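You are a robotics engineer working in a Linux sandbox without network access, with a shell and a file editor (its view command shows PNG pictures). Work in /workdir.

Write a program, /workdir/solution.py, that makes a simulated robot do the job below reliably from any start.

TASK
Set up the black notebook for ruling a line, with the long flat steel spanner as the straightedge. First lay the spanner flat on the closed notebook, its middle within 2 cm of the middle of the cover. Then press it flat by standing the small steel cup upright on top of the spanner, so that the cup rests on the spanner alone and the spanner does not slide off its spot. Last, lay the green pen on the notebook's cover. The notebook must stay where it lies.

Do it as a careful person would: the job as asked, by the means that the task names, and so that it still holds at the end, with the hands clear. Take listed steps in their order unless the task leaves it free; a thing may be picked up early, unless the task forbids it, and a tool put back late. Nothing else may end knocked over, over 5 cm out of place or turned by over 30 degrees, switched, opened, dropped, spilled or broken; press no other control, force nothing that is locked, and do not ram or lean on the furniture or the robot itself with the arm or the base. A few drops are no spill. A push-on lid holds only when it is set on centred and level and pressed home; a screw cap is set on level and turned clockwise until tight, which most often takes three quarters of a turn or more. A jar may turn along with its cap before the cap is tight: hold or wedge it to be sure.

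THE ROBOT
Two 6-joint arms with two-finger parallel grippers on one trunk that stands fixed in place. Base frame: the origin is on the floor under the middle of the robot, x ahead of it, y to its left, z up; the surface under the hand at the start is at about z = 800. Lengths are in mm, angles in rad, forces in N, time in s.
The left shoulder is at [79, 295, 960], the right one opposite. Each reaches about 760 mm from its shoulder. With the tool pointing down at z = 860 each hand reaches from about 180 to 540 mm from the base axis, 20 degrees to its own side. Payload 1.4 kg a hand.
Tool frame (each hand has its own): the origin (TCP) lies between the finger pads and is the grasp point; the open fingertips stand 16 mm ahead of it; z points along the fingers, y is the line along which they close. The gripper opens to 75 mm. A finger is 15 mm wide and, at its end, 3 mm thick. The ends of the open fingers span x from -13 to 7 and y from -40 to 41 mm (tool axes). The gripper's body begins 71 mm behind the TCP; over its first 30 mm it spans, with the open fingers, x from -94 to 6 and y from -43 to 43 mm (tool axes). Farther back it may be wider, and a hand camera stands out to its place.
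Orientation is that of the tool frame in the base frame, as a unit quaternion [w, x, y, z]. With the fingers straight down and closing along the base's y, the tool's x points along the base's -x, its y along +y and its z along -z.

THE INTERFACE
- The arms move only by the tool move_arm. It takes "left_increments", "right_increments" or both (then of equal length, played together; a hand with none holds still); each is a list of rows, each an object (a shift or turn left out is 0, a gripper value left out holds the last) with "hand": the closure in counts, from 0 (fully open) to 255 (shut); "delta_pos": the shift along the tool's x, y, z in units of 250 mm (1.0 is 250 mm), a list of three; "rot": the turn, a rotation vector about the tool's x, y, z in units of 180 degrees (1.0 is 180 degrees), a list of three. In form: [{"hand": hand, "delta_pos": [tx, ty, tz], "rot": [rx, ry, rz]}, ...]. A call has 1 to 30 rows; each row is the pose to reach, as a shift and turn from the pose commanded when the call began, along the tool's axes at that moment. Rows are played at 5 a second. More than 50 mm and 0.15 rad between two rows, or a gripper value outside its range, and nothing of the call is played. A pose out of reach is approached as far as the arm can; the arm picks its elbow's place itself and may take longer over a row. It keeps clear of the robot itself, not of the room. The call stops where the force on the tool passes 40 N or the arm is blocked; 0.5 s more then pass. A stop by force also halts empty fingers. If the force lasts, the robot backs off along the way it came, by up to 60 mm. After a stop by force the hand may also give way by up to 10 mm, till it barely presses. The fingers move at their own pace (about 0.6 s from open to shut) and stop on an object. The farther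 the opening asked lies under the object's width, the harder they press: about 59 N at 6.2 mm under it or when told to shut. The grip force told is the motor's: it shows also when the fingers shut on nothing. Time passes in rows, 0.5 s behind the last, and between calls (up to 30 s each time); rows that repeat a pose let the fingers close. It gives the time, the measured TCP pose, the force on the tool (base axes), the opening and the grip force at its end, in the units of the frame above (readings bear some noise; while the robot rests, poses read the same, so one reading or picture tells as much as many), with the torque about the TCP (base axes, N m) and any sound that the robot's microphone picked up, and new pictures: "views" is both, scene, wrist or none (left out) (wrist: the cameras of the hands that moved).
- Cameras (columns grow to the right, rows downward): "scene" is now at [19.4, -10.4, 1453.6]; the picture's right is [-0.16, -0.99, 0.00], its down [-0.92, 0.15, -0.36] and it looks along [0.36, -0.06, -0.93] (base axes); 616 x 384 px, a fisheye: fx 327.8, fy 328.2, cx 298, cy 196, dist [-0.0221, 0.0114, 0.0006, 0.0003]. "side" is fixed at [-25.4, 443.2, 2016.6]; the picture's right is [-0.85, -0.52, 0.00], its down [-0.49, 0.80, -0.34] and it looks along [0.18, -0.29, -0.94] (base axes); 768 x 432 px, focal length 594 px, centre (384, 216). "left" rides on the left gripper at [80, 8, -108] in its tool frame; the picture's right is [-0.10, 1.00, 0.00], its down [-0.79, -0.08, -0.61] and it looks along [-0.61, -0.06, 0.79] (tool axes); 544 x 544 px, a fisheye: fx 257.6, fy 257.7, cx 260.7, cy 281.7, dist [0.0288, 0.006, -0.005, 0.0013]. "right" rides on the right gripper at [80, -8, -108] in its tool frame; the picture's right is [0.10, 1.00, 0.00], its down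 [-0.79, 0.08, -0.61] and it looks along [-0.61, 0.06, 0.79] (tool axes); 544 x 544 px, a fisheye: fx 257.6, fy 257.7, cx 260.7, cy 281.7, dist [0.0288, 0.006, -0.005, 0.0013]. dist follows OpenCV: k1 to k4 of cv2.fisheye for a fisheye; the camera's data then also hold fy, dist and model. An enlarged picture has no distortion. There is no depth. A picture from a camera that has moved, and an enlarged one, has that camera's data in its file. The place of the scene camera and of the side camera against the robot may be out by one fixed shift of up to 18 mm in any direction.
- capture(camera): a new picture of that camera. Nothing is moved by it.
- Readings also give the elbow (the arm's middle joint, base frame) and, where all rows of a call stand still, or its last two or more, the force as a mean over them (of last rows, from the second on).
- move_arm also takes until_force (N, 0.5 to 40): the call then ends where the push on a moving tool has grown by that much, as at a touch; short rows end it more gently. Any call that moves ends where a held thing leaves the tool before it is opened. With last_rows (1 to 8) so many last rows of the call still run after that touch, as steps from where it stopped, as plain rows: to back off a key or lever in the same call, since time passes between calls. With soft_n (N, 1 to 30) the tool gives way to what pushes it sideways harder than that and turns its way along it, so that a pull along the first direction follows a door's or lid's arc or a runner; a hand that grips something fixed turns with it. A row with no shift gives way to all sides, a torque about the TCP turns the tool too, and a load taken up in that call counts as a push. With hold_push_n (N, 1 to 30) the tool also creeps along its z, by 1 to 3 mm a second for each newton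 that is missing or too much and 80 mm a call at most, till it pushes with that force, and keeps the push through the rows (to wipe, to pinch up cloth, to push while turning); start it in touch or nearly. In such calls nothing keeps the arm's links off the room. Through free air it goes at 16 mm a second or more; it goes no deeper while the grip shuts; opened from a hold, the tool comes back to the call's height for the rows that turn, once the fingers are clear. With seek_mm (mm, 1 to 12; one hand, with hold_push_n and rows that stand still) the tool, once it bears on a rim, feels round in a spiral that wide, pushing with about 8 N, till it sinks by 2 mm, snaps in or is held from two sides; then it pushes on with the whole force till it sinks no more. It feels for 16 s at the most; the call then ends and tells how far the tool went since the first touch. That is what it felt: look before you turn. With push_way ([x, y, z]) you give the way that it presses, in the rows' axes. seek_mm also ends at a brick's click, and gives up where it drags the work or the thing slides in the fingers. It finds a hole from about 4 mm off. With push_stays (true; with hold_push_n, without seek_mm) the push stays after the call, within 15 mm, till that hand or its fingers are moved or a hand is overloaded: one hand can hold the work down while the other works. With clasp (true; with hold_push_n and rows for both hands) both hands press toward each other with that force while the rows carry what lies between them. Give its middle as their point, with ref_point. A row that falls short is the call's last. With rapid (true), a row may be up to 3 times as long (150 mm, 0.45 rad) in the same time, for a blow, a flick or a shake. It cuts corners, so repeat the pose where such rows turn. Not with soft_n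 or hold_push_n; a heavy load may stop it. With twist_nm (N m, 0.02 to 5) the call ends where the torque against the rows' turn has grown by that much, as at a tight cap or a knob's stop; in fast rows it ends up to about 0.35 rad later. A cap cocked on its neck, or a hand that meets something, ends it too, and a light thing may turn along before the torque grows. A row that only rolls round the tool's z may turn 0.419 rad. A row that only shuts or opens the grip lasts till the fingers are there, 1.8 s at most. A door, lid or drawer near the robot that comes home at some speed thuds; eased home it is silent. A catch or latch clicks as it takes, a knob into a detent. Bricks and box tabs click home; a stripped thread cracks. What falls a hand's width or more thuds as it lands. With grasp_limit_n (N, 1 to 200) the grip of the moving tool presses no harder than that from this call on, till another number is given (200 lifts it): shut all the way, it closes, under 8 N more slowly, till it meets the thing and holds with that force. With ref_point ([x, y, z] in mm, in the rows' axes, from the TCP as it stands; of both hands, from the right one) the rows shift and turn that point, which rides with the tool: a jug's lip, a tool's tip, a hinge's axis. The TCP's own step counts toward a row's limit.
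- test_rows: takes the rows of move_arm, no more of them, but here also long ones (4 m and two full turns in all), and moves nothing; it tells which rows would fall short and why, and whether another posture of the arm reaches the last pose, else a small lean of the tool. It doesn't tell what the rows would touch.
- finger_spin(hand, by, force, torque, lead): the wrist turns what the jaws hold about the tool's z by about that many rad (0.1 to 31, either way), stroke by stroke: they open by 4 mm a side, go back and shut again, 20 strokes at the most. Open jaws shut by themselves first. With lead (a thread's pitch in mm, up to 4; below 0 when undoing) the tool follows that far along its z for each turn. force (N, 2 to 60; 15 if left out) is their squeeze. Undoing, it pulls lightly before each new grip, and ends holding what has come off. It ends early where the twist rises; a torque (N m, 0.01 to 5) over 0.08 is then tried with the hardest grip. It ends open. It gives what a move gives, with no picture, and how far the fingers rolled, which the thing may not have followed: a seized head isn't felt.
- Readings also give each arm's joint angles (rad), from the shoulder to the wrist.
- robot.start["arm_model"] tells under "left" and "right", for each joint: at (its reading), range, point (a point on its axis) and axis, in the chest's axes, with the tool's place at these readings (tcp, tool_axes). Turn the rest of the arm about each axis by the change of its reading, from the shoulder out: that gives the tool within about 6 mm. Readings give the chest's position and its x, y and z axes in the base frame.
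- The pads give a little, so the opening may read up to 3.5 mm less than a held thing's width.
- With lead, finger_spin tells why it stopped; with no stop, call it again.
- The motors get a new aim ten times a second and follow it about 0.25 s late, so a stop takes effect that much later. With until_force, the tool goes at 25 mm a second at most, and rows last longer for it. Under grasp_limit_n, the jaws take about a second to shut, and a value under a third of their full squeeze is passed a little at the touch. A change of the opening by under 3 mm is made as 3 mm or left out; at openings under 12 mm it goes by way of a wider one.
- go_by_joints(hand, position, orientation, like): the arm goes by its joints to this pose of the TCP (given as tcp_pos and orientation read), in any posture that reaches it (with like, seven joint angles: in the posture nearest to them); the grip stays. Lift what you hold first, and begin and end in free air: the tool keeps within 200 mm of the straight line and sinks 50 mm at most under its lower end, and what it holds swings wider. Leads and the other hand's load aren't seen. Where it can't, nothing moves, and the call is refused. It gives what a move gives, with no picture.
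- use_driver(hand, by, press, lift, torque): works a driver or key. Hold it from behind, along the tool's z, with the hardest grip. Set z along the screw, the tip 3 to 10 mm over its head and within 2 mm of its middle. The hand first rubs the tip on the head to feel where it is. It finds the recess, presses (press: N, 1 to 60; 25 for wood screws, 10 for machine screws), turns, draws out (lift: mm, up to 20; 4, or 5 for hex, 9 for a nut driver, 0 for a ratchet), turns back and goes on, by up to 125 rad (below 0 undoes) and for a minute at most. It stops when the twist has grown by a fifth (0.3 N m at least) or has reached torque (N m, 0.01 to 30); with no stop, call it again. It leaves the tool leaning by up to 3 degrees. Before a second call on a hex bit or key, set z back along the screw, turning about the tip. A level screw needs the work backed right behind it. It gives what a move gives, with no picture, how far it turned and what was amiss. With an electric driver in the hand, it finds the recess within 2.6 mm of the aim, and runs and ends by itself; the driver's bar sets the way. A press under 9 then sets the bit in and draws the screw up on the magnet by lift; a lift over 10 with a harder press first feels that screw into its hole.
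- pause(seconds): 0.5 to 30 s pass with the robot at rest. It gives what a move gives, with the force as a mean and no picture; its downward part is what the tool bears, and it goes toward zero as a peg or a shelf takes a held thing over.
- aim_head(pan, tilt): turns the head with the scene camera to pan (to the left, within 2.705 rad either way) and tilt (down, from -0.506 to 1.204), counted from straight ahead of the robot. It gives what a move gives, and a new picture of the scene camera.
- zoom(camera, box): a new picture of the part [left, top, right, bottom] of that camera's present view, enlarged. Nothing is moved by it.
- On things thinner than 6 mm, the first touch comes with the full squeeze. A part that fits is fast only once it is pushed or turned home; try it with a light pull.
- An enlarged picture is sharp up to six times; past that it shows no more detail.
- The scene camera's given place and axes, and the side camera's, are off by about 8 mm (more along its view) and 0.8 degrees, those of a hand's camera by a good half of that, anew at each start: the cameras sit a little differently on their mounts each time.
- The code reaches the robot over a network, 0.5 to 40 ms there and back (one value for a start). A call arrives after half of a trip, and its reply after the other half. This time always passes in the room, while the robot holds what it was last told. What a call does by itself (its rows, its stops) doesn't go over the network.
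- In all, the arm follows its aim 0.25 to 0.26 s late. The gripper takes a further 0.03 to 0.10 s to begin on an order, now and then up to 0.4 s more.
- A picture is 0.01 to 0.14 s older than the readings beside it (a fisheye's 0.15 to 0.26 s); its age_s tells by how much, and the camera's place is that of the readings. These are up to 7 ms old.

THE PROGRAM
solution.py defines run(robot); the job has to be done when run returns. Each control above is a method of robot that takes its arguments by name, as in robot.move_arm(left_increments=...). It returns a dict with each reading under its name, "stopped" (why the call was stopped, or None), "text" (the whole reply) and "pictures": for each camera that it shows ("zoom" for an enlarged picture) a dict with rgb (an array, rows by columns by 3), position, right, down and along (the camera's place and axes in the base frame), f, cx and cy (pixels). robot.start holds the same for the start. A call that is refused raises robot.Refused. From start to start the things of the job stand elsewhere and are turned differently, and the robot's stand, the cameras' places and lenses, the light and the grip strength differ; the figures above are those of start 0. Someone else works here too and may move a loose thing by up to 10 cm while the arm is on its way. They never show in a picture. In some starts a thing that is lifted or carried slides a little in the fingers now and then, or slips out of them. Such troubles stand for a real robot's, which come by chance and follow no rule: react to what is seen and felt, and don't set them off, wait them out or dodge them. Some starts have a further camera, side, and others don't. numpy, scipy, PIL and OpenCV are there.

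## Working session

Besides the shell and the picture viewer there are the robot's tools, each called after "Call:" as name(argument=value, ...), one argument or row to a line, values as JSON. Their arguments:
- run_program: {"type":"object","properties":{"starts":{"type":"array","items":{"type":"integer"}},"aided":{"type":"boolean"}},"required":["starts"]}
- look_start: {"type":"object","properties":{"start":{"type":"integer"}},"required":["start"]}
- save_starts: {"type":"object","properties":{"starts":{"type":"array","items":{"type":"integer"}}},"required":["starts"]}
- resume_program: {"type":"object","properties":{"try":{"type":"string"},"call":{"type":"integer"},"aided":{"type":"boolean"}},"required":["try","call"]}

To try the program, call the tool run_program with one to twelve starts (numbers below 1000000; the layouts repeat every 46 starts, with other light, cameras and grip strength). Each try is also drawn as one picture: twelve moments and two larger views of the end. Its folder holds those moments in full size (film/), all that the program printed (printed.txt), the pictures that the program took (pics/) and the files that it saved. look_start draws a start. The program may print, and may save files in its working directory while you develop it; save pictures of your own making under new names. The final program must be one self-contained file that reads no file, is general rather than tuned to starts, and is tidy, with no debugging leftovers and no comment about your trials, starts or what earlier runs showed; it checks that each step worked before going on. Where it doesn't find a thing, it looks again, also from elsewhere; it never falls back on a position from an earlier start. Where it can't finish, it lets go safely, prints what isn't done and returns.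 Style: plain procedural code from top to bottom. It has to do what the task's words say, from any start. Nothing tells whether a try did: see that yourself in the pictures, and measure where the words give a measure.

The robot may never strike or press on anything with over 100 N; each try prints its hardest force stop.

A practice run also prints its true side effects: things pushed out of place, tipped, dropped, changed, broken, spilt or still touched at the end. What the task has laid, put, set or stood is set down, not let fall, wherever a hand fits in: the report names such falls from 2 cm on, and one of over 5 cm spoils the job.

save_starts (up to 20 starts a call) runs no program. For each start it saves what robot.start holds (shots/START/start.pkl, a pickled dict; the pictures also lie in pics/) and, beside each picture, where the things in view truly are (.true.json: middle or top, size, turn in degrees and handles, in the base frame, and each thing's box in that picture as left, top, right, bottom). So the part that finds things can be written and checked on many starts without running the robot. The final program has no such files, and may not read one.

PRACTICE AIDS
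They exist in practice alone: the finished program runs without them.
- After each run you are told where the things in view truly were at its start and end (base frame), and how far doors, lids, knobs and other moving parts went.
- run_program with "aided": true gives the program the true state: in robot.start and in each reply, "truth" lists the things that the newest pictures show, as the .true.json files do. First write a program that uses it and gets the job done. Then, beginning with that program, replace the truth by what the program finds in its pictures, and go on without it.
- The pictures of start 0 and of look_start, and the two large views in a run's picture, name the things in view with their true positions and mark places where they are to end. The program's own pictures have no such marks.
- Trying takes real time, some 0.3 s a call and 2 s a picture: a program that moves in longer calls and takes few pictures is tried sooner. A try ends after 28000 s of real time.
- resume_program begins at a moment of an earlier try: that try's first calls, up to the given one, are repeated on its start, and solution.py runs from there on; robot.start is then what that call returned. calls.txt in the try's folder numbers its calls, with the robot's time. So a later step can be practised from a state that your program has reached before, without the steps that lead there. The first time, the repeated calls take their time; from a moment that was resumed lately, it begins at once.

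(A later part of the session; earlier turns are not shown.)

Call:
run_program(
  starts=[920,929,932,941,945,948,952,955,959,964],
  aided=false,
)

```text
start 920: the program ran to its end; ended at 193 s after 202 calls; force stops 0; side effects: none; picture: runs/017_start920/film.png
truly, at the start (base frame, mm): spanner middle [362.0, -17.0, 804.0], turned 0.0 degrees; log book middle [331.0, 289.0, 806.0], turned 126.0 degrees; steel sample cup middle [412.0, 79.0, 820.0], turned -29.0 degrees; pen middle [315.0, -155.0, 805.0], turned 44.0 degrees; jar lid middle [515.0, 155.0, 859.0], turned -90.0 degrees; jar lid middle [515.0, 240.0, 859.0], turned -90.0 degrees; limestone jar middle [515.0, 155.0, 831.0], turned -90.0 degrees; iron ore jar middle [515.0, 240.0, 831.0], turned -90.0 degrees; vial cap middle [501.0, 332.0, 865.0], turned -90.0 degrees; rejected sample vial middle [501.0, 332.0, 835.0], turned -90.0 degrees; vial cap middle [501.0, 374.0, 865.0], turned -90.0 degrees; sponge middle [530.0, -20.0, 816.0]; sample spoon middle [550.0, 65.0, 807.0], turned 0.0 degrees; dosed sample vial middle [501.0, 374.0, 835.0], turned -90.0 degrees; cup drawer middle [387.0, 144.0, 662.0], slid to 0.0 (shut 0.0, open 400.0); vial cap middle [501.0, 416.0, 865.0], turned -90.0 degrees
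truly, at the end (base frame, mm): spanner middle [334.0, 286.0, 817.0], turned 36.0 degrees; log book middle [331.0, 289.0, 806.0], turned 126.0 degrees; steel sample cup middle [335.0, 285.0, 839.0], turned 9.0 degrees; pen middle [274.0, 314.0, 818.0], turned -145.0 degrees; vial cap middle [501.0, 458.0, 865.0], turned -90.0 degrees; vial cap middle [501.0, 416.0, 865.0], turned -90.0 degrees; vial cap middle [501.0, 374.0, 865.0], turned -90.0 degrees; sample vial middle [501.0, 458.0, 835.0], turned -90.0 degrees; sample vial middle [501.0, 416.0, 835.0], turned -90.0 degrees; vial cap middle [501.0, 332.0, 865.0], turned -90.0 degrees; dosed sample vial middle [501.0, 374.0, 835.0], turned -90.0 degrees; rear mixer button middle [529.0, 526.0, 856.0], slid to -0.0 (shut 0.0, open 4.0); front mixer button middle [529.0, 574.0, 856.0], slid to -0.0 (shut 0.0, open 4.0); rejected sample vial middle [501.0, 332.0, 835.0], turned -90.0 degrees; small vial rack middle [522.0, 395.0, 821.0], turned -90.0 degrees; blank vial middle [543.0, 458.0, 835.0], turned -90.0 degrees
truly, parts that move: cup drawer slides from 0 (shut) to 400 (open) mm: 0 at the start, 0 to 0 on the way, 0 at the end; rear mixer button slides from 0 (shut) to 4 (open) mm: -0 at the start, -0 to -0 on the way, -0 at the end; front mixer button slides from 0 (shut) to 4 (open) mm: -0 at the start, -0 to -0 on the way, -0 at the end; bench scale tare button slides from 0 (shut) to 2 (open) mm: -0 at the start, -0 to -0 on the way, -0 at the end; oven switch turns from 0 (shut) to 60 (open) degrees: 0 at the start, 0 to 0 on the way, 0 at the end; oven temperature dial turns from 0 (shut) to 270 (open) degrees: 0 at the start, 0 to 0 on the way, 0 at the end; oven door turns from 0 (shut) to 110 (open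) degrees: 0 at the start, 0 to 0 on the way, 0 at the end; flux cupboard door turns from 0 (shut) to 110 (open) degrees: 0 at the start, 0 to 0 on the way, 0 at the end
The job is done.

start 929: the program ran to its end; ended at 223 s after 239 calls; force stops 0; side effects: none; picture: runs/017_start929/film.png
truly, at the start (base frame, mm): spanner middle [399.0, -95.0, 804.0], turned 0.0 degrees; log book middle [432.0, 148.0, 806.0], turned -112.0 degrees; steel sample cup middle [548.0, -11.0, 820.0], turned -63.0 degrees; pen middle [556.0, -266.0, 805.0], turned -62.0 degrees; cup drawer middle [487.0, 94.0, 662.0], slid to 0.0 (shut 0.0, open 400.0); sponge middle [707.0, -100.0, 816.0]; jar lid middle [692.0, 75.0, 859.0], turned -90.0 degrees
truly, at the end (base frame, mm): spanner middle [433.0, 157.0, 817.0], turned -21.0 degrees; log book middle [432.0, 148.0, 806.0], turned -112.0 degrees; steel sample cup middle [436.0, 156.0, 839.0], turned -81.0 degrees; pen middle [387.0, 107.0, 819.0], turned -22.0 degrees; rear mixer button middle [629.0, 476.0, 856.0], slid to -0.0 (shut 0.0, open 4.0); grams dial middle [629.0, 628.0, 860.0], turned to 0.0 degrees (shut 0.0, open 100.0); vial drawer middle [487.0, 596.0, 662.0], slid to 0.0 (shut 0.0, open 400.0)
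truly, parts that move: cup drawer slides from 0 (shut) to 400 (open) mm: 0 at the start, 0 to 0 on the way, 0 at the end; rear mixer button slides from 0 (shut) to 4 (open) mm: -0 at the start, -0 to -0 on the way, -0 at the end; front mixer button slides from 0 (shut) to 4 (open) mm: -0 at the start, -0 to -0 on the way, -0 at the end; dose button slides from 0 (shut) to 4 (open) mm: -0 at the start, -0 to -0 on the way, -0 at the end; vial drawer slides from 0 (shut) to 400 (open) mm: 0 at the start, 0 to 0 on the way, 0 at the end; grams dial turns from 0 (shut) to 100 (open) degrees: 0 at the start, 0 to 0 on the way, 0 at the end; record drawer slides from 0 (shut) to 400 (open) mm: 0 at the start, 0 to 0 on the way, 0 at the end; bench scale tare button slides from 0 (shut) to 2 (open) mm: -0 at the start, -0 to -0 on the way, -0 at the end
The job is done.

start 932: the program ran to its end; ended at 358 s after 378 calls; force stops 0; side effects: none; picture: runs/017_start932/film.png
truly, at the start (base frame, mm): spanner middle [390.0, -162.0, 804.0], turned 0.0 degrees; log book middle [425.0, 211.0, 806.0], turned -22.0 degrees; steel sample cup middle [529.0, -91.0, 820.0], turned -109.0 degrees; pen middle [427.0, -358.0, 805.0], turned -45.0 degrees; cup drawer middle [487.0, 44.0, 662.0], slid to 0.0 (shut 0.0, open 400.0); jar lid middle [665.0, 25.0, 859.0], turned -90.0 degrees; jar lid middle [665.0, 110.0, 859.0], turned -90.0 degrees; limestone jar middle [665.0, 25.0, 831.0], turned -90.0 degrees; vial cap middle [651.0, 202.0, 865.0], turned -90.0 degrees; iron ore jar middle [665.0, 110.0, 831.0], turned -90.0 degrees; sponge middle [680.0, -150.0, 816.0]; rejected sample vial middle [651.0, 202.0, 835.0], turned -90.0 degrees
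truly, at the end (base frame, mm): spanner middle [428.0, 210.0, 817.0], turned 69.0 degrees; log book middle [425.0, 211.0, 806.0], turned -22.0 degrees; steel sample cup middle [429.0, 206.0, 839.0], turned -2.0 degrees; pen middle [366.0, 207.0, 818.0], turned 68.0 degrees; front mixer button middle [629.0, 474.0, 856.0], slid to -0.0 (shut 0.0, open 4.0); dose button middle [629.0, 522.0, 856.0], slid to -0.0 (shut 0.0, open 4.0); rear mixer button middle [629.0, 426.0, 856.0], slid to -0.0 (shut 0.0, open 4.0); grams dial middle [629.0, 578.0, 860.0], turned to 0.0 degrees (shut 0.0, open 100.0); vial drawer middle [487.0, 546.0, 662.0], slid to 0.0 (shut 0.0, open 400.0); doser dial middle [629.0, 642.0, 860.0], turned to 0.0 degrees (shut 0.0, open 135.0)
truly, parts that move: cup drawer slides from 0 (shut) to 400 (open) mm: 0 at the start, 0 to 0 on the way, 0 at the end; front mixer button slides from 0 (shut) to 4 (open) mm: -0 at the start, -0 to -0 on the way, -0 at the end; dose button slides from 0 (shut) to 4 (open) mm: -0 at the start, -0 to -0 on the way, -0 at the end; rear mixer button slides from 0 (shut) to 4 (open) mm: -0 at the start, -0 to -0 on the way, -0 at the end; grams dial turns from 0 (shut) to 100 (open) degrees: 0 at the start, 0 to 0 on the way, 0 at the end; vial drawer slides from 0 (shut) to 400 (open) mm: 0 at the start, 0 to 0 on the way, 0 at the end; doser dial turns from 0 (shut) to 135 (open) degrees: 0 at the start, 0 to 0 on the way, 0 at the end; bench scale tare button slides from 0 (shut) to 2 (open) mm: -0 at the start, -0 to -0 on the way, -0 at the end
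the cup is not seen from the left hand
The job is done.

start 941: the program ran to its end; ended at 327 s after 371 calls; force stops 0; side effects: none; picture: runs/017_start941/film.png
truly, at the start (base frame, mm): spanner middle [491.0, -42.0, 804.0], turned 0.0 degrees; log book middle [483.0, 293.0, 806.0], turned -105.0 degrees; steel sample cup middle [513.0, 70.0, 820.0], turned -46.0 degrees; pen middle [525.0, -294.0, 805.0], turned -39.0 degrees; sponge middle [671.0, -50.0, 816.0]; cup drawer middle [487.0, 144.0, 662.0], slid to 0.0 (shut 0.0, open 400.0); jar lid middle [656.0, 125.0, 859.0], turned -90.0 degrees; jar lid middle [656.0, 210.0, 859.0], turned -90.0 degrees; limestone jar middle [656.0, 125.0, 831.0], turned -90.0 degrees
truly, at the end (base frame, mm): spanner middle [488.0, 300.0, 817.0], turned -14.0 degrees; log book middle [483.0, 293.0, 806.0], turned -105.0 degrees; steel sample cup middle [493.0, 301.0, 839.0], turned -56.0 degrees; pen middle [445.0, 245.0, 818.0], turned -14.0 degrees; rear mixer button middle [629.0, 526.0, 856.0], slid to -0.0 (shut 0.0, open 4.0); vial cap middle [642.0, 428.0, 865.0], turned -90.0 degrees; vial cap middle [642.0, 386.0, 865.0], turned -90.0 degrees; sample vial middle [642.0, 428.0, 835.0], turned -90.0 degrees; vial cap middle [642.0, 344.0, 865.0], turned -90.0 degrees; sample vial middle [642.0, 386.0, 835.0], turned -90.0 degrees; dosed sample vial middle [642.0, 344.0, 835.0], turned -90.0 degrees; vial drawer middle [487.0, 646.0, 662.0], slid to 0.0 (shut 0.0, open 400.0); vial cap middle [642.0, 302.0, 865.0], turned -90.0 degrees; grams dial middle [629.0, 678.0, 860.0], turned to 0.0 degrees (shut 0.0, open 100.0)
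truly, parts that move: cup drawer slides from 0 (shut) to 400 (open) mm: 0 at the start, 0 to 0 on the way, 0 at the end; rear mixer button slides from 0 (shut) to 4 (open) mm: -0 at the start, -0 to -0 on the way, -0 at the end; front mixer button slides from 0 (shut) to 4 (open) mm: -0 at the start, -0 to -0 on the way, -0 at the end; dose button slides from 0 (shut) to 4 (open) mm: -0 at the start, -0 to -0 on the way, -0 at the end; vial drawer slides from 0 (shut) to 400 (open) mm: 0 at the start, 0 to 0 on the way, 0 at the end; bench scale tare button slides from 0 (shut) to 2 (open) mm: -0 at the start, -0 to -0 on the way, -0 at the end; grams dial turns from 0 (shut) to 100 (open) degrees: 0 at the start, 0 to 0 on the way, 0 at the end; oven door turns from 0 (shut) to 110 (open) degrees: 0 at the start, 0 to 0 on the way, 0 at the end
the spanner has to be done again
The job is done.

start 945: the program ran to its end; ended at 278 s after 284 calls; force stops 0; side effects: none; picture: runs/017_start945/film.png
truly, at the start (base frame, mm): spanner middle [344.0, -51.0, 804.0], turned 0.0 degrees; log book middle [376.0, 307.0, 806.0], turned -165.0 degrees; steel sample cup middle [426.0, 31.0, 820.0], turned 93.0 degrees; pen middle [480.0, -252.0, 805.0], turned 102.0 degrees; jar lid middle [565.0, 109.0, 859.0], turned -90.0 degrees; jar lid middle [565.0, 194.0, 859.0], turned -90.0 degrees; limestone jar middle [565.0, 109.0, 831.0], turned -90.0 degrees; iron ore jar middle [565.0, 194.0, 831.0], turned -90.0 degrees; vial cap middle [551.0, 286.0, 865.0], turned -90.0 degrees; rejected sample vial middle [551.0, 286.0, 835.0], turned -90.0 degrees; vial cap middle [551.0, 328.0, 865.0], turned -90.0 degrees; cup drawer middle [437.0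, 94.0, 662.0], slid to 0.0 (shut 0.0, open 400.0); dosed sample vial middle [551.0, 328.0, 835.0], turned -90.0 degrees; sponge middle [580.0, -66.0, 816.0]; vial cap middle [551.0, 370.0, 865.0], turned -90.0 degrees; sample spoon middle [600.0, 19.0, 807.0], turned 0.0 degrees
truly, at the end (base frame, mm): spanner middle [379.0, 311.0, 817.0], turned -74.0 degrees; log book middle [376.0, 307.0, 806.0], turned -165.0 degrees; steel sample cup middle [378.0, 311.0, 839.0], turned 62.0 degrees; pen middle [317.0, 310.0, 817.0], turned -75.0 degrees; vial cap middle [551.0, 412.0, 865.0], turned -90.0 degrees; vial cap middle [551.0, 370.0, 865.0], turned -90.0 degrees; sample vial middle [551.0, 412.0, 835.0], turned -90.0 degrees; sample vial middle [551.0, 370.0, 835.0], turned -90.0 degrees; vial cap middle [551.0, 328.0, 865.0], turned -90.0 degrees; dosed sample vial middle [551.0, 328.0, 835.0], turned -90.0 degrees; vial cap middle [551.0, 286.0, 865.0], turned -90.0 degrees; grams dial middle [579.0, 628.0, 860.0], turned to 0.0 degrees (shut 0.0, open 100.0); blank vial middle [593.0, 412.0, 835.0], turned -90.0 degrees; small vial rack middle [572.0, 349.0, 821.0], turned -90.0 degrees; rejected sample vial middle [551.0, 286.0, 835.0], turned -90.0 degrees; blank vial middle [593.0, 370.0, 835.0], turned -90.0 degrees
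truly, parts that move: cup drawer slides from 0 (shut) to 400 (open) mm: 0 at the start, 0 to 0 on the way, 0 at the end; rear mixer button slides from 0 (shut) to 4 (open) mm: -0 at the start, -0 to -0 on the way, -0 at the end; front mixer button slides from 0 (shut) to 4 (open) mm: -0 at the start, -0 to -0 on the way, -0 at the end; dose button slides from 0 (shut) to 4 (open) mm: -0 at the start, -0 to -0 on the way, -0 at the end; grams dial turns from 0 (shut) to 100 (open) degrees: 0 at the start, 0 to 0 on the way, 0 at the end; bench scale tare button slides from 0 (shut) to 2 (open) mm: -0 at the start, -0 to -0 on the way, -0 at the end; record drawer slides from 0 (shut) to 400 (open) mm: 0 at the start, 0 to 0 on the way, 0 at the end; oven switch turns from 0 (shut) to 60 (open) degrees: 0 at the start, 0 to 0 on the way, 0 at the end
the left arm does not reach far enough
The job is done.

start 948: the program ran to its end; ended at 327 s after 344 calls; force stops 0; side effects: none; picture: runs/017_start948/film.png
truly, at the start (base frame, mm): spanner middle [496.0, -173.0, 804.0], turned 0.0 degrees; log book middle [540.0, 113.0, 806.0], turned 9.0 degrees; steel sample cup middle [539.0, -82.0, 820.0], turned -61.0 degrees; pen middle [547.0, -363.0, 805.0], turned -140.0 degrees; cup drawer middle [487.0, 44.0, 662.0], slid to 0.0 (shut 0.0, open 400.0); sponge middle [698.0, -150.0, 816.0]; jar lid middle [683.0, 25.0, 859.0], turned -90.0 degrees; jar lid middle [683.0, 110.0, 859.0], turned -90.0 degrees; vial cap middle [669.0, 202.0, 865.0], turned -90.0 degrees
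truly, at the end (base frame, mm): spanner middle [548.0, 116.0, 817.0], turned -80.0 degrees; log book middle [540.0, 113.0, 806.0], turned 9.0 degrees; steel sample cup middle [545.0, 119.0, 839.0], turned -105.0 degrees; pen middle [486.0, 134.0, 818.0], turned 100.0 degrees; grams dial middle [629.0, 578.0, 860.0], turned to 0.0 degrees (shut 0.0, open 100.0); vial drawer middle [487.0, 546.0, 662.0], slid to 0.0 (shut 0.0, open 400.0); doser dial middle [629.0, 642.0, 860.0], turned to 0.0 degrees (shut 0.0, open 135.0)
truly, parts that move: cup drawer slides from 0 (shut) to 400 (open) mm: 0 at the start, 0 to 0 on the way, 0 at the end; front mixer button slides from 0 (shut) to 4 (open) mm: -0 at the start, -0 to -0 on the way, -0 at the end; dose button slides from 0 (shut) to 4 (open) mm: -0 at the start, -0 to -0 on the way, -0 at the end; rear mixer button slides from 0 (shut) to 4 (open) mm: -0 at the start, -0 to -0 on the way, -0 at the end; grams dial turns from 0 (shut) to 100 (open) degrees: 0 at the start, 0 to 0 on the way, 0 at the end; vial drawer slides from 0 (shut) to 400 (open) mm: 0 at the start, 0 to 0 on the way, 0 at the end; doser dial turns from 0 (shut) to 135 (open) degrees: 0 at the start, 0 to 0 on the way, 0 at the end; oven door turns from 0 (shut) to 110 (open) degrees: 0 at the start, 0 to 0 on the way, 0 at the end
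the spanner has been moved
The job is done.

start 952: the program ran to its end; ended at 196 s after 194 calls; force stops 0; side effects: none; picture: runs/017_start952/film.png
truly, at the start (base frame, mm): spanner middle [464.0, -74.0, 804.0], turned 0.0 degrees; log book middle [466.0, 145.0, 806.0], turned -25.0 degrees; steel sample cup middle [561.0, -20.0, 820.0], turned -90.0 degrees; pen middle [383.0, -234.0, 805.0], turned 116.0 degrees; cup drawer middle [487.0, 94.0, 662.0], slid to 0.0 (shut 0.0, open 400.0); jar lid middle [666.0, 160.0, 859.0], turned -90.0 degrees; jar lid middle [666.0, 75.0, 859.0], turned -90.0 degrees; vial cap middle [652.0, 252.0, 865.0], turned -90.0 degrees; iron ore jar middle [666.0, 160.0, 831.0], turned -90.0 degrees; limestone jar middle [666.0, 75.0, 831.0], turned -90.0 degrees; rejected sample vial middle [652.0, 252.0, 835.0], turned -90.0 degrees; vial cap middle [652.0, 294.0, 865.0], turned -90.0 degrees; dosed sample vial middle [652.0, 294.0, 835.0], turned -90.0 degrees; vial cap middle [652.0, 336.0, 865.0], turned -90.0 degrees; sponge middle [681.0, -100.0, 816.0]; sample vial middle [652.0, 336.0, 835.0], turned -90.0 degrees
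truly, at the end (base frame, mm): spanner middle [465.0, 143.0, 817.0], turned 66.0 degrees; log book middle [466.0, 145.0, 806.0], turned -25.0 degrees; steel sample cup middle [463.0, 141.0, 839.0], turned -24.0 degrees; pen middle [402.0, 136.0, 818.0], turned -114.0 degrees; vial drawer middle [487.0, 596.0, 662.0], slid to 0.0 (shut 0.0, open 400.0); grams dial middle [629.0, 628.0, 860.0], turned to 0.0 degrees (shut 0.0, open 100.0); vial cap middle [652.0, 378.0, 865.0], turned -90.0 degrees; vial cap middle [652.0, 336.0, 865.0], turned -90.0 degrees
truly, parts that move: cup drawer slides from 0 (shut) to 400 (open) mm: 0 at the start, 0 to 0 on the way, 0 at the end; rear mixer button slides from 0 (shut) to 4 (open) mm: -0 at the start, -0 to -0 on the way, -0 at the end; front mixer button slides from 0 (shut) to 4 (open) mm: -0 at the start, -0 to -0 on the way, -0 at the end; dose button slides from 0 (shut) to 4 (open) mm: -0 at the start, -0 to -0 on the way, -0 at the end; vial drawer slides from 0 (shut) to 400 (open) mm: 0 at the start, 0 to 0 on the way, 0 at the end; grams dial turns from 0 (shut) to 100 (open) degrees: 0 at the start, 0 to 0 on the way, 0 at the end; record drawer slides from 0 (shut) to 400 (open) mm: 0 at the start, 0 to 0 on the way, 0 at the end; bench scale tare button slides from 0 (shut) to 2 (open) mm: -0 at the start, -0 to -0 on the way, -0 at the end
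The job is done.

start 955: the program ran to its end; ended at 190 s after 201 calls; force stops 0; side effects: none; picture: runs/017_start955/film.png
truly, at the start (base frame, mm): spanner middle [376.0, -75.0, 804.0], turned 0.0 degrees; log book middle [351.0, 196.0, 806.0], turned -151.0 degrees; steel sample cup middle [440.0, -1.0, 820.0], turned -127.0 degrees; pen middle [336.0, -177.0, 805.0], turned 47.0 degrees; jar lid middle [604.0, 75.0, 859.0], turned -90.0 degrees; jar lid middle [604.0, 160.0, 859.0], turned -90.0 degrees; vial cap middle [590.0, 252.0, 865.0], turned -90.0 degrees; limestone jar middle [604.0, 75.0, 831.0], turned -90.0 degrees; iron ore jar middle [604.0, 160.0, 831.0], turned -90.0 degrees; rejected sample vial middle [590.0, 252.0, 835.0], turned -90.0 degrees; vial cap middle [590.0, 294.0, 865.0], turned -90.0 degrees; cup drawer middle [437.0, 94.0, 662.0], slid to 0.0 (shut 0.0, open 400.0); dosed sample vial middle [590.0, 294.0, 835.0], turned -90.0 degrees; sponge middle [619.0, -100.0, 816.0]; vial cap middle [590.0, 336.0, 865.0], turned -90.0 degrees; sample vial middle [590.0, 336.0, 835.0], turned -90.0 degrees
truly, at the end (base frame, mm): spanner middle [357.0, 200.0, 817.0], turned -60.0 degrees; log book middle [351.0, 196.0, 806.0], turned -151.0 degrees; steel sample cup middle [358.0, 200.0, 839.0], turned -131.0 degrees; pen middle [313.0, 145.0, 819.0], turned 118.0 degrees; rear mixer button middle [579.0, 476.0, 856.0], slid to -0.0 (shut 0.0, open 4.0); front mixer button middle [579.0, 524.0, 856.0], slid to -0.0 (shut 0.0, open 4.0); dose button middle [579.0, 572.0, 856.0], slid to -0.0 (shut 0.0, open 4.0); vial cap middle [590.0, 378.0, 865.0], turned -90.0 degrees; grams dial middle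 [579.0, 628.0, 860.0], turned to 0.0 degrees (shut 0.0, open 100.0); vial cap middle [590.0, 336.0, 865.0], turned -90.0 degrees; sample vial middle [590.0, 378.0, 835.0], turned -90.0 degrees; vial drawer middle [437.0, 596.0, 662.0], slid to 0.0 (shut 0.0, open 400.0); sample vial middle [590.0, 336.0, 835.0], turned -90.0 degrees; vial cap middle [590.0, 294.0, 865.0], turned -90.0 degrees; doser dial middle [579.0, 692.0, 860.0], turned to 0.0 degrees (shut 0.0, open 135.0); dosed sample vial middle [590.0, 294.0, 835.0], turned -90.0 degrees
truly, parts that move: cup drawer slides from 0 (shut) to 400 (open) mm: 0 at the start, 0 to 0 on the way, 0 at the end; rear mixer button slides from 0 (shut) to 4 (open) mm: -0 at the start, -0 to -0 on the way, -0 at the end; front mixer button slides from 0 (shut) to 4 (open) mm: -0 at the start, -0 to -0 on the way, -0 at the end; dose button slides from 0 (shut) to 4 (open) mm: -0 at the start, -0 to -0 on the way, -0 at the end; grams dial turns from 0 (shut) to 100 (open) degrees: 0 at the start, 0 to 0 on the way, 0 at the end; vial drawer slides from 0 (shut) to 400 (open) mm: 0 at the start, 0 to 0 on the way, 0 at the end; doser dial turns from 0 (shut) to 135 (open) degrees: 0 at the start, 0 to 0 on the way, 0 at the end; bench scale tare button slides from 0 (shut) to 2 (open) mm: -0 at the start, -0 to -0 on the way, -0 at the end
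The job is done.

start 959: the program ran to its end; ended at 339 s after 354 calls; force stops 0; side effects: none; picture: runs/017_start959/film.png
truly, at the start (base frame, mm): spanner middle [520.0, -94.0, 804.0], turned 0.0 degrees; log book middle [465.0, 179.0, 806.0], turned 92.0 degrees; steel sample cup middle [553.0, 14.0, 820.0], turned -146.0 degrees; pen middle [492.0, -248.0, 805.0], turned 107.0 degrees; cup drawer middle [487.0, 94.0, 662.0], slid to 0.0 (shut 0.0, open 400.0); jar lid middle [669.0, 75.0, 859.0], turned -90.0 degrees; sponge middle [684.0, -100.0, 816.0]; jar lid middle [669.0, 160.0, 859.0], turned -90.0 degrees; limestone jar middle [669.0, 75.0, 831.0], turned -90.0 degrees; vial cap middle [655.0, 252.0, 865.0], turned -90.0 degrees; iron ore jar middle [669.0, 160.0, 831.0], turned -90.0 degrees
truly, at the end (base frame, mm): spanner middle [465.0, 176.0, 817.0], turned 3.0 degrees; log book middle [465.0, 179.0, 806.0], turned 92.0 degrees; steel sample cup middle [468.0, 174.0, 839.0], turned -104.0 degrees; pen middle [437.0, 229.0, 817.0], turned 3.0 degrees; rear mixer button middle [629.0, 476.0, 856.0], slid to -0.0 (shut 0.0, open 4.0); front mixer button middle [629.0, 524.0, 856.0], slid to -0.0 (shut 0.0, open 4.0); dose button middle [629.0, 572.0, 856.0], slid to -0.0 (shut 0.0, open 4.0); grams dial middle [629.0, 628.0, 860.0], turned to 0.0 degrees (shut 0.0, open 100.0); vial cap middle [655.0, 378.0, 865.0], turned -90.0 degrees; vial drawer middle [487.0, 596.0, 662.0], slid to 0.0 (shut 0.0, open 400.0); vial cap middle [655.0, 336.0, 865.0], turned -90.0 degrees; sample vial middle [655.0, 336.0, 835.0], turned -90.0 degrees; vial cap middle [655.0, 294.0, 865.0], turned -90.0 degrees
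truly, parts that move: cup drawer slides from 0 (shut) to 400 (open) mm: 0 at the start, 0 to 0 on the way, 0 at the end; rear mixer button slides from 0 (shut) to 4 (open) mm: -0 at the start, -0 to -0 on the way, -0 at the end; front mixer button slides from 0 (shut) to 4 (open) mm: -0 at the start, -0 to -0 on the way, -0 at the end; dose button slides from 0 (shut) to 4 (open) mm: -0 at the start, -0 to -0 on the way, -0 at the end; vial drawer slides from 0 (shut) to 400 (open) mm: 0 at the start, 0 to 0 on the way, 0 at the end; grams dial turns from 0 (shut) to 100 (open) degrees: 0 at the start, 0 to 0 on the way, 0 at the end; oven door turns from 0 (shut) to 110 (open) degrees: 0 at the start, 0 to 0 on the way, 0 at the end; bench scale tare button slides from 0 (shut) to 2 (open) mm: -0 at the start, -0 to -0 on the way, -0 at the end
the spanner has been moved
The job is done.

start 964: the program ran to its end; ended at 311 s after 331 calls; force stops 0; side effects: none; picture: runs/017_start964/film.png
truly, at the start (base frame, mm): spanner middle [513.0, -135.0, 804.0], turned 0.0 degrees; log book middle [489.0, 195.0, 806.0], turned 162.0 degrees; steel sample cup middle [570.0, -17.0, 820.0], turned -101.0 degrees; pen middle [467.0, -257.0, 805.0], turned 150.0 degrees; cup drawer middle [487.0, 44.0, 662.0], slid to 0.0 (shut 0.0, open 400.0); jar lid middle [658.0, 25.0, 859.0], turned -90.0 degrees; jar lid middle [658.0, 110.0, 859.0], turned -90.0 degrees; vial cap middle [644.0, 202.0, 865.0], turned -90.0 degrees; limestone jar middle [658.0, 25.0, 831.0], turned -90.0 degrees; sponge middle [673.0, -150.0, 816.0]; iron ore jar middle [658.0, 110.0, 831.0], turned -90.0 degrees; vial cap middle [644.0, 244.0, 865.0], turned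 -90.0 degrees; dosed sample vial middle [644.0, 244.0, 835.0], turned -90.0 degrees
truly, at the end (base frame, mm): spanner middle [492.0, 193.0, 817.0], turned 72.0 degrees; log book middle [489.0, 195.0, 806.0], turned 162.0 degrees; steel sample cup middle [493.0, 190.0, 839.0], turned -28.0 degrees; pen middle [448.0, 241.0, 817.0], turned 72.0 degrees; grams dial middle [629.0, 578.0, 860.0], turned to 0.0 degrees (shut 0.0, open 100.0); vial drawer middle [487.0, 546.0, 662.0], slid to 0.0 (shut 0.0, open 400.0); vial cap middle [644.0, 328.0, 865.0], turned -90.0 degrees; doser dial middle [629.0, 642.0, 860.0], turned to 0.0 degrees (shut 0.0, open 135.0); sample vial middle [644.0, 328.0, 835.0], turned -90.0 degrees; vial cap middle [644.0, 286.0, 865.0], turned -90.0 degrees
truly, parts that move: cup drawer slides from 0 (shut) to 400 (open) mm: 0 at the start, 0 to 0 on the way, 0 at the end; front mixer button slides from 0 (shut) to 4 (open) mm: -0 at the start, -0 to -0 on the way, -0 at the end; rear mixer button slides from 0 (shut) to 4 (open) mm: -0 at the start, -0 to -0 on the way, -0 at the end; dose button slides from 0 (shut) to 4 (open) mm: -0 at the start, -0 to -0 on the way, -0 at the end; grams dial turns from 0 (shut) to 100 (open) degrees: 0 at the start, 0 to 0 on the way, 0 at the end; vial drawer slides from 0 (shut) to 400 (open) mm: 0 at the start, 0 to 0 on the way, 0 at the end; doser dial turns from 0 (shut) to 135 (open) degrees: 0 at the start, 0 to 0 on the way, 0 at the end; oven door turns from 0 (shut) to 110 (open) degrees: 0 at the start, 0 to 0 on the way, 0 at the end
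The job is done.
```

```bash
cd /workdir && md5sum solution.py dev/main.py && wc -l solution.py && ls -d runs/017* && for d in runs/017*; do echo "== $d"; cat $d/printed.txt | head -20; done; ls runs/017_start941
```

```text
9041a46979fe90df03d20f486d7d4604  solution.py
9041a46979fe90df03d20f486d7d4604  dev/main.py
1144 solution.py
runs/017_start920
runs/017_start929
runs/017_start932
runs/017_start941
runs/017_start945
runs/017_start948
runs/017_start952
runs/017_start955
runs/017_start959
runs/017_start964
== runs/017_start920
The job is done.
== runs/017_start929
The job is done.
== runs/017_start932
the cup is not seen from the left hand
The job is done.
== runs/017_start941
the spanner has to be done again
The job is done.
== runs/017_start945
the left arm does not reach far enough
The job is done.
== runs/017_start948
the spanner has been moved
The job is done.
== runs/017_start952
The job is done.
== runs/017_start955
The job is done.
== runs/017_start959
the spanner has been moved
The job is done.
== runs/017_start964
The job is done.
calls.txt
film
film.png
pics
printed.txt
solution.py
```

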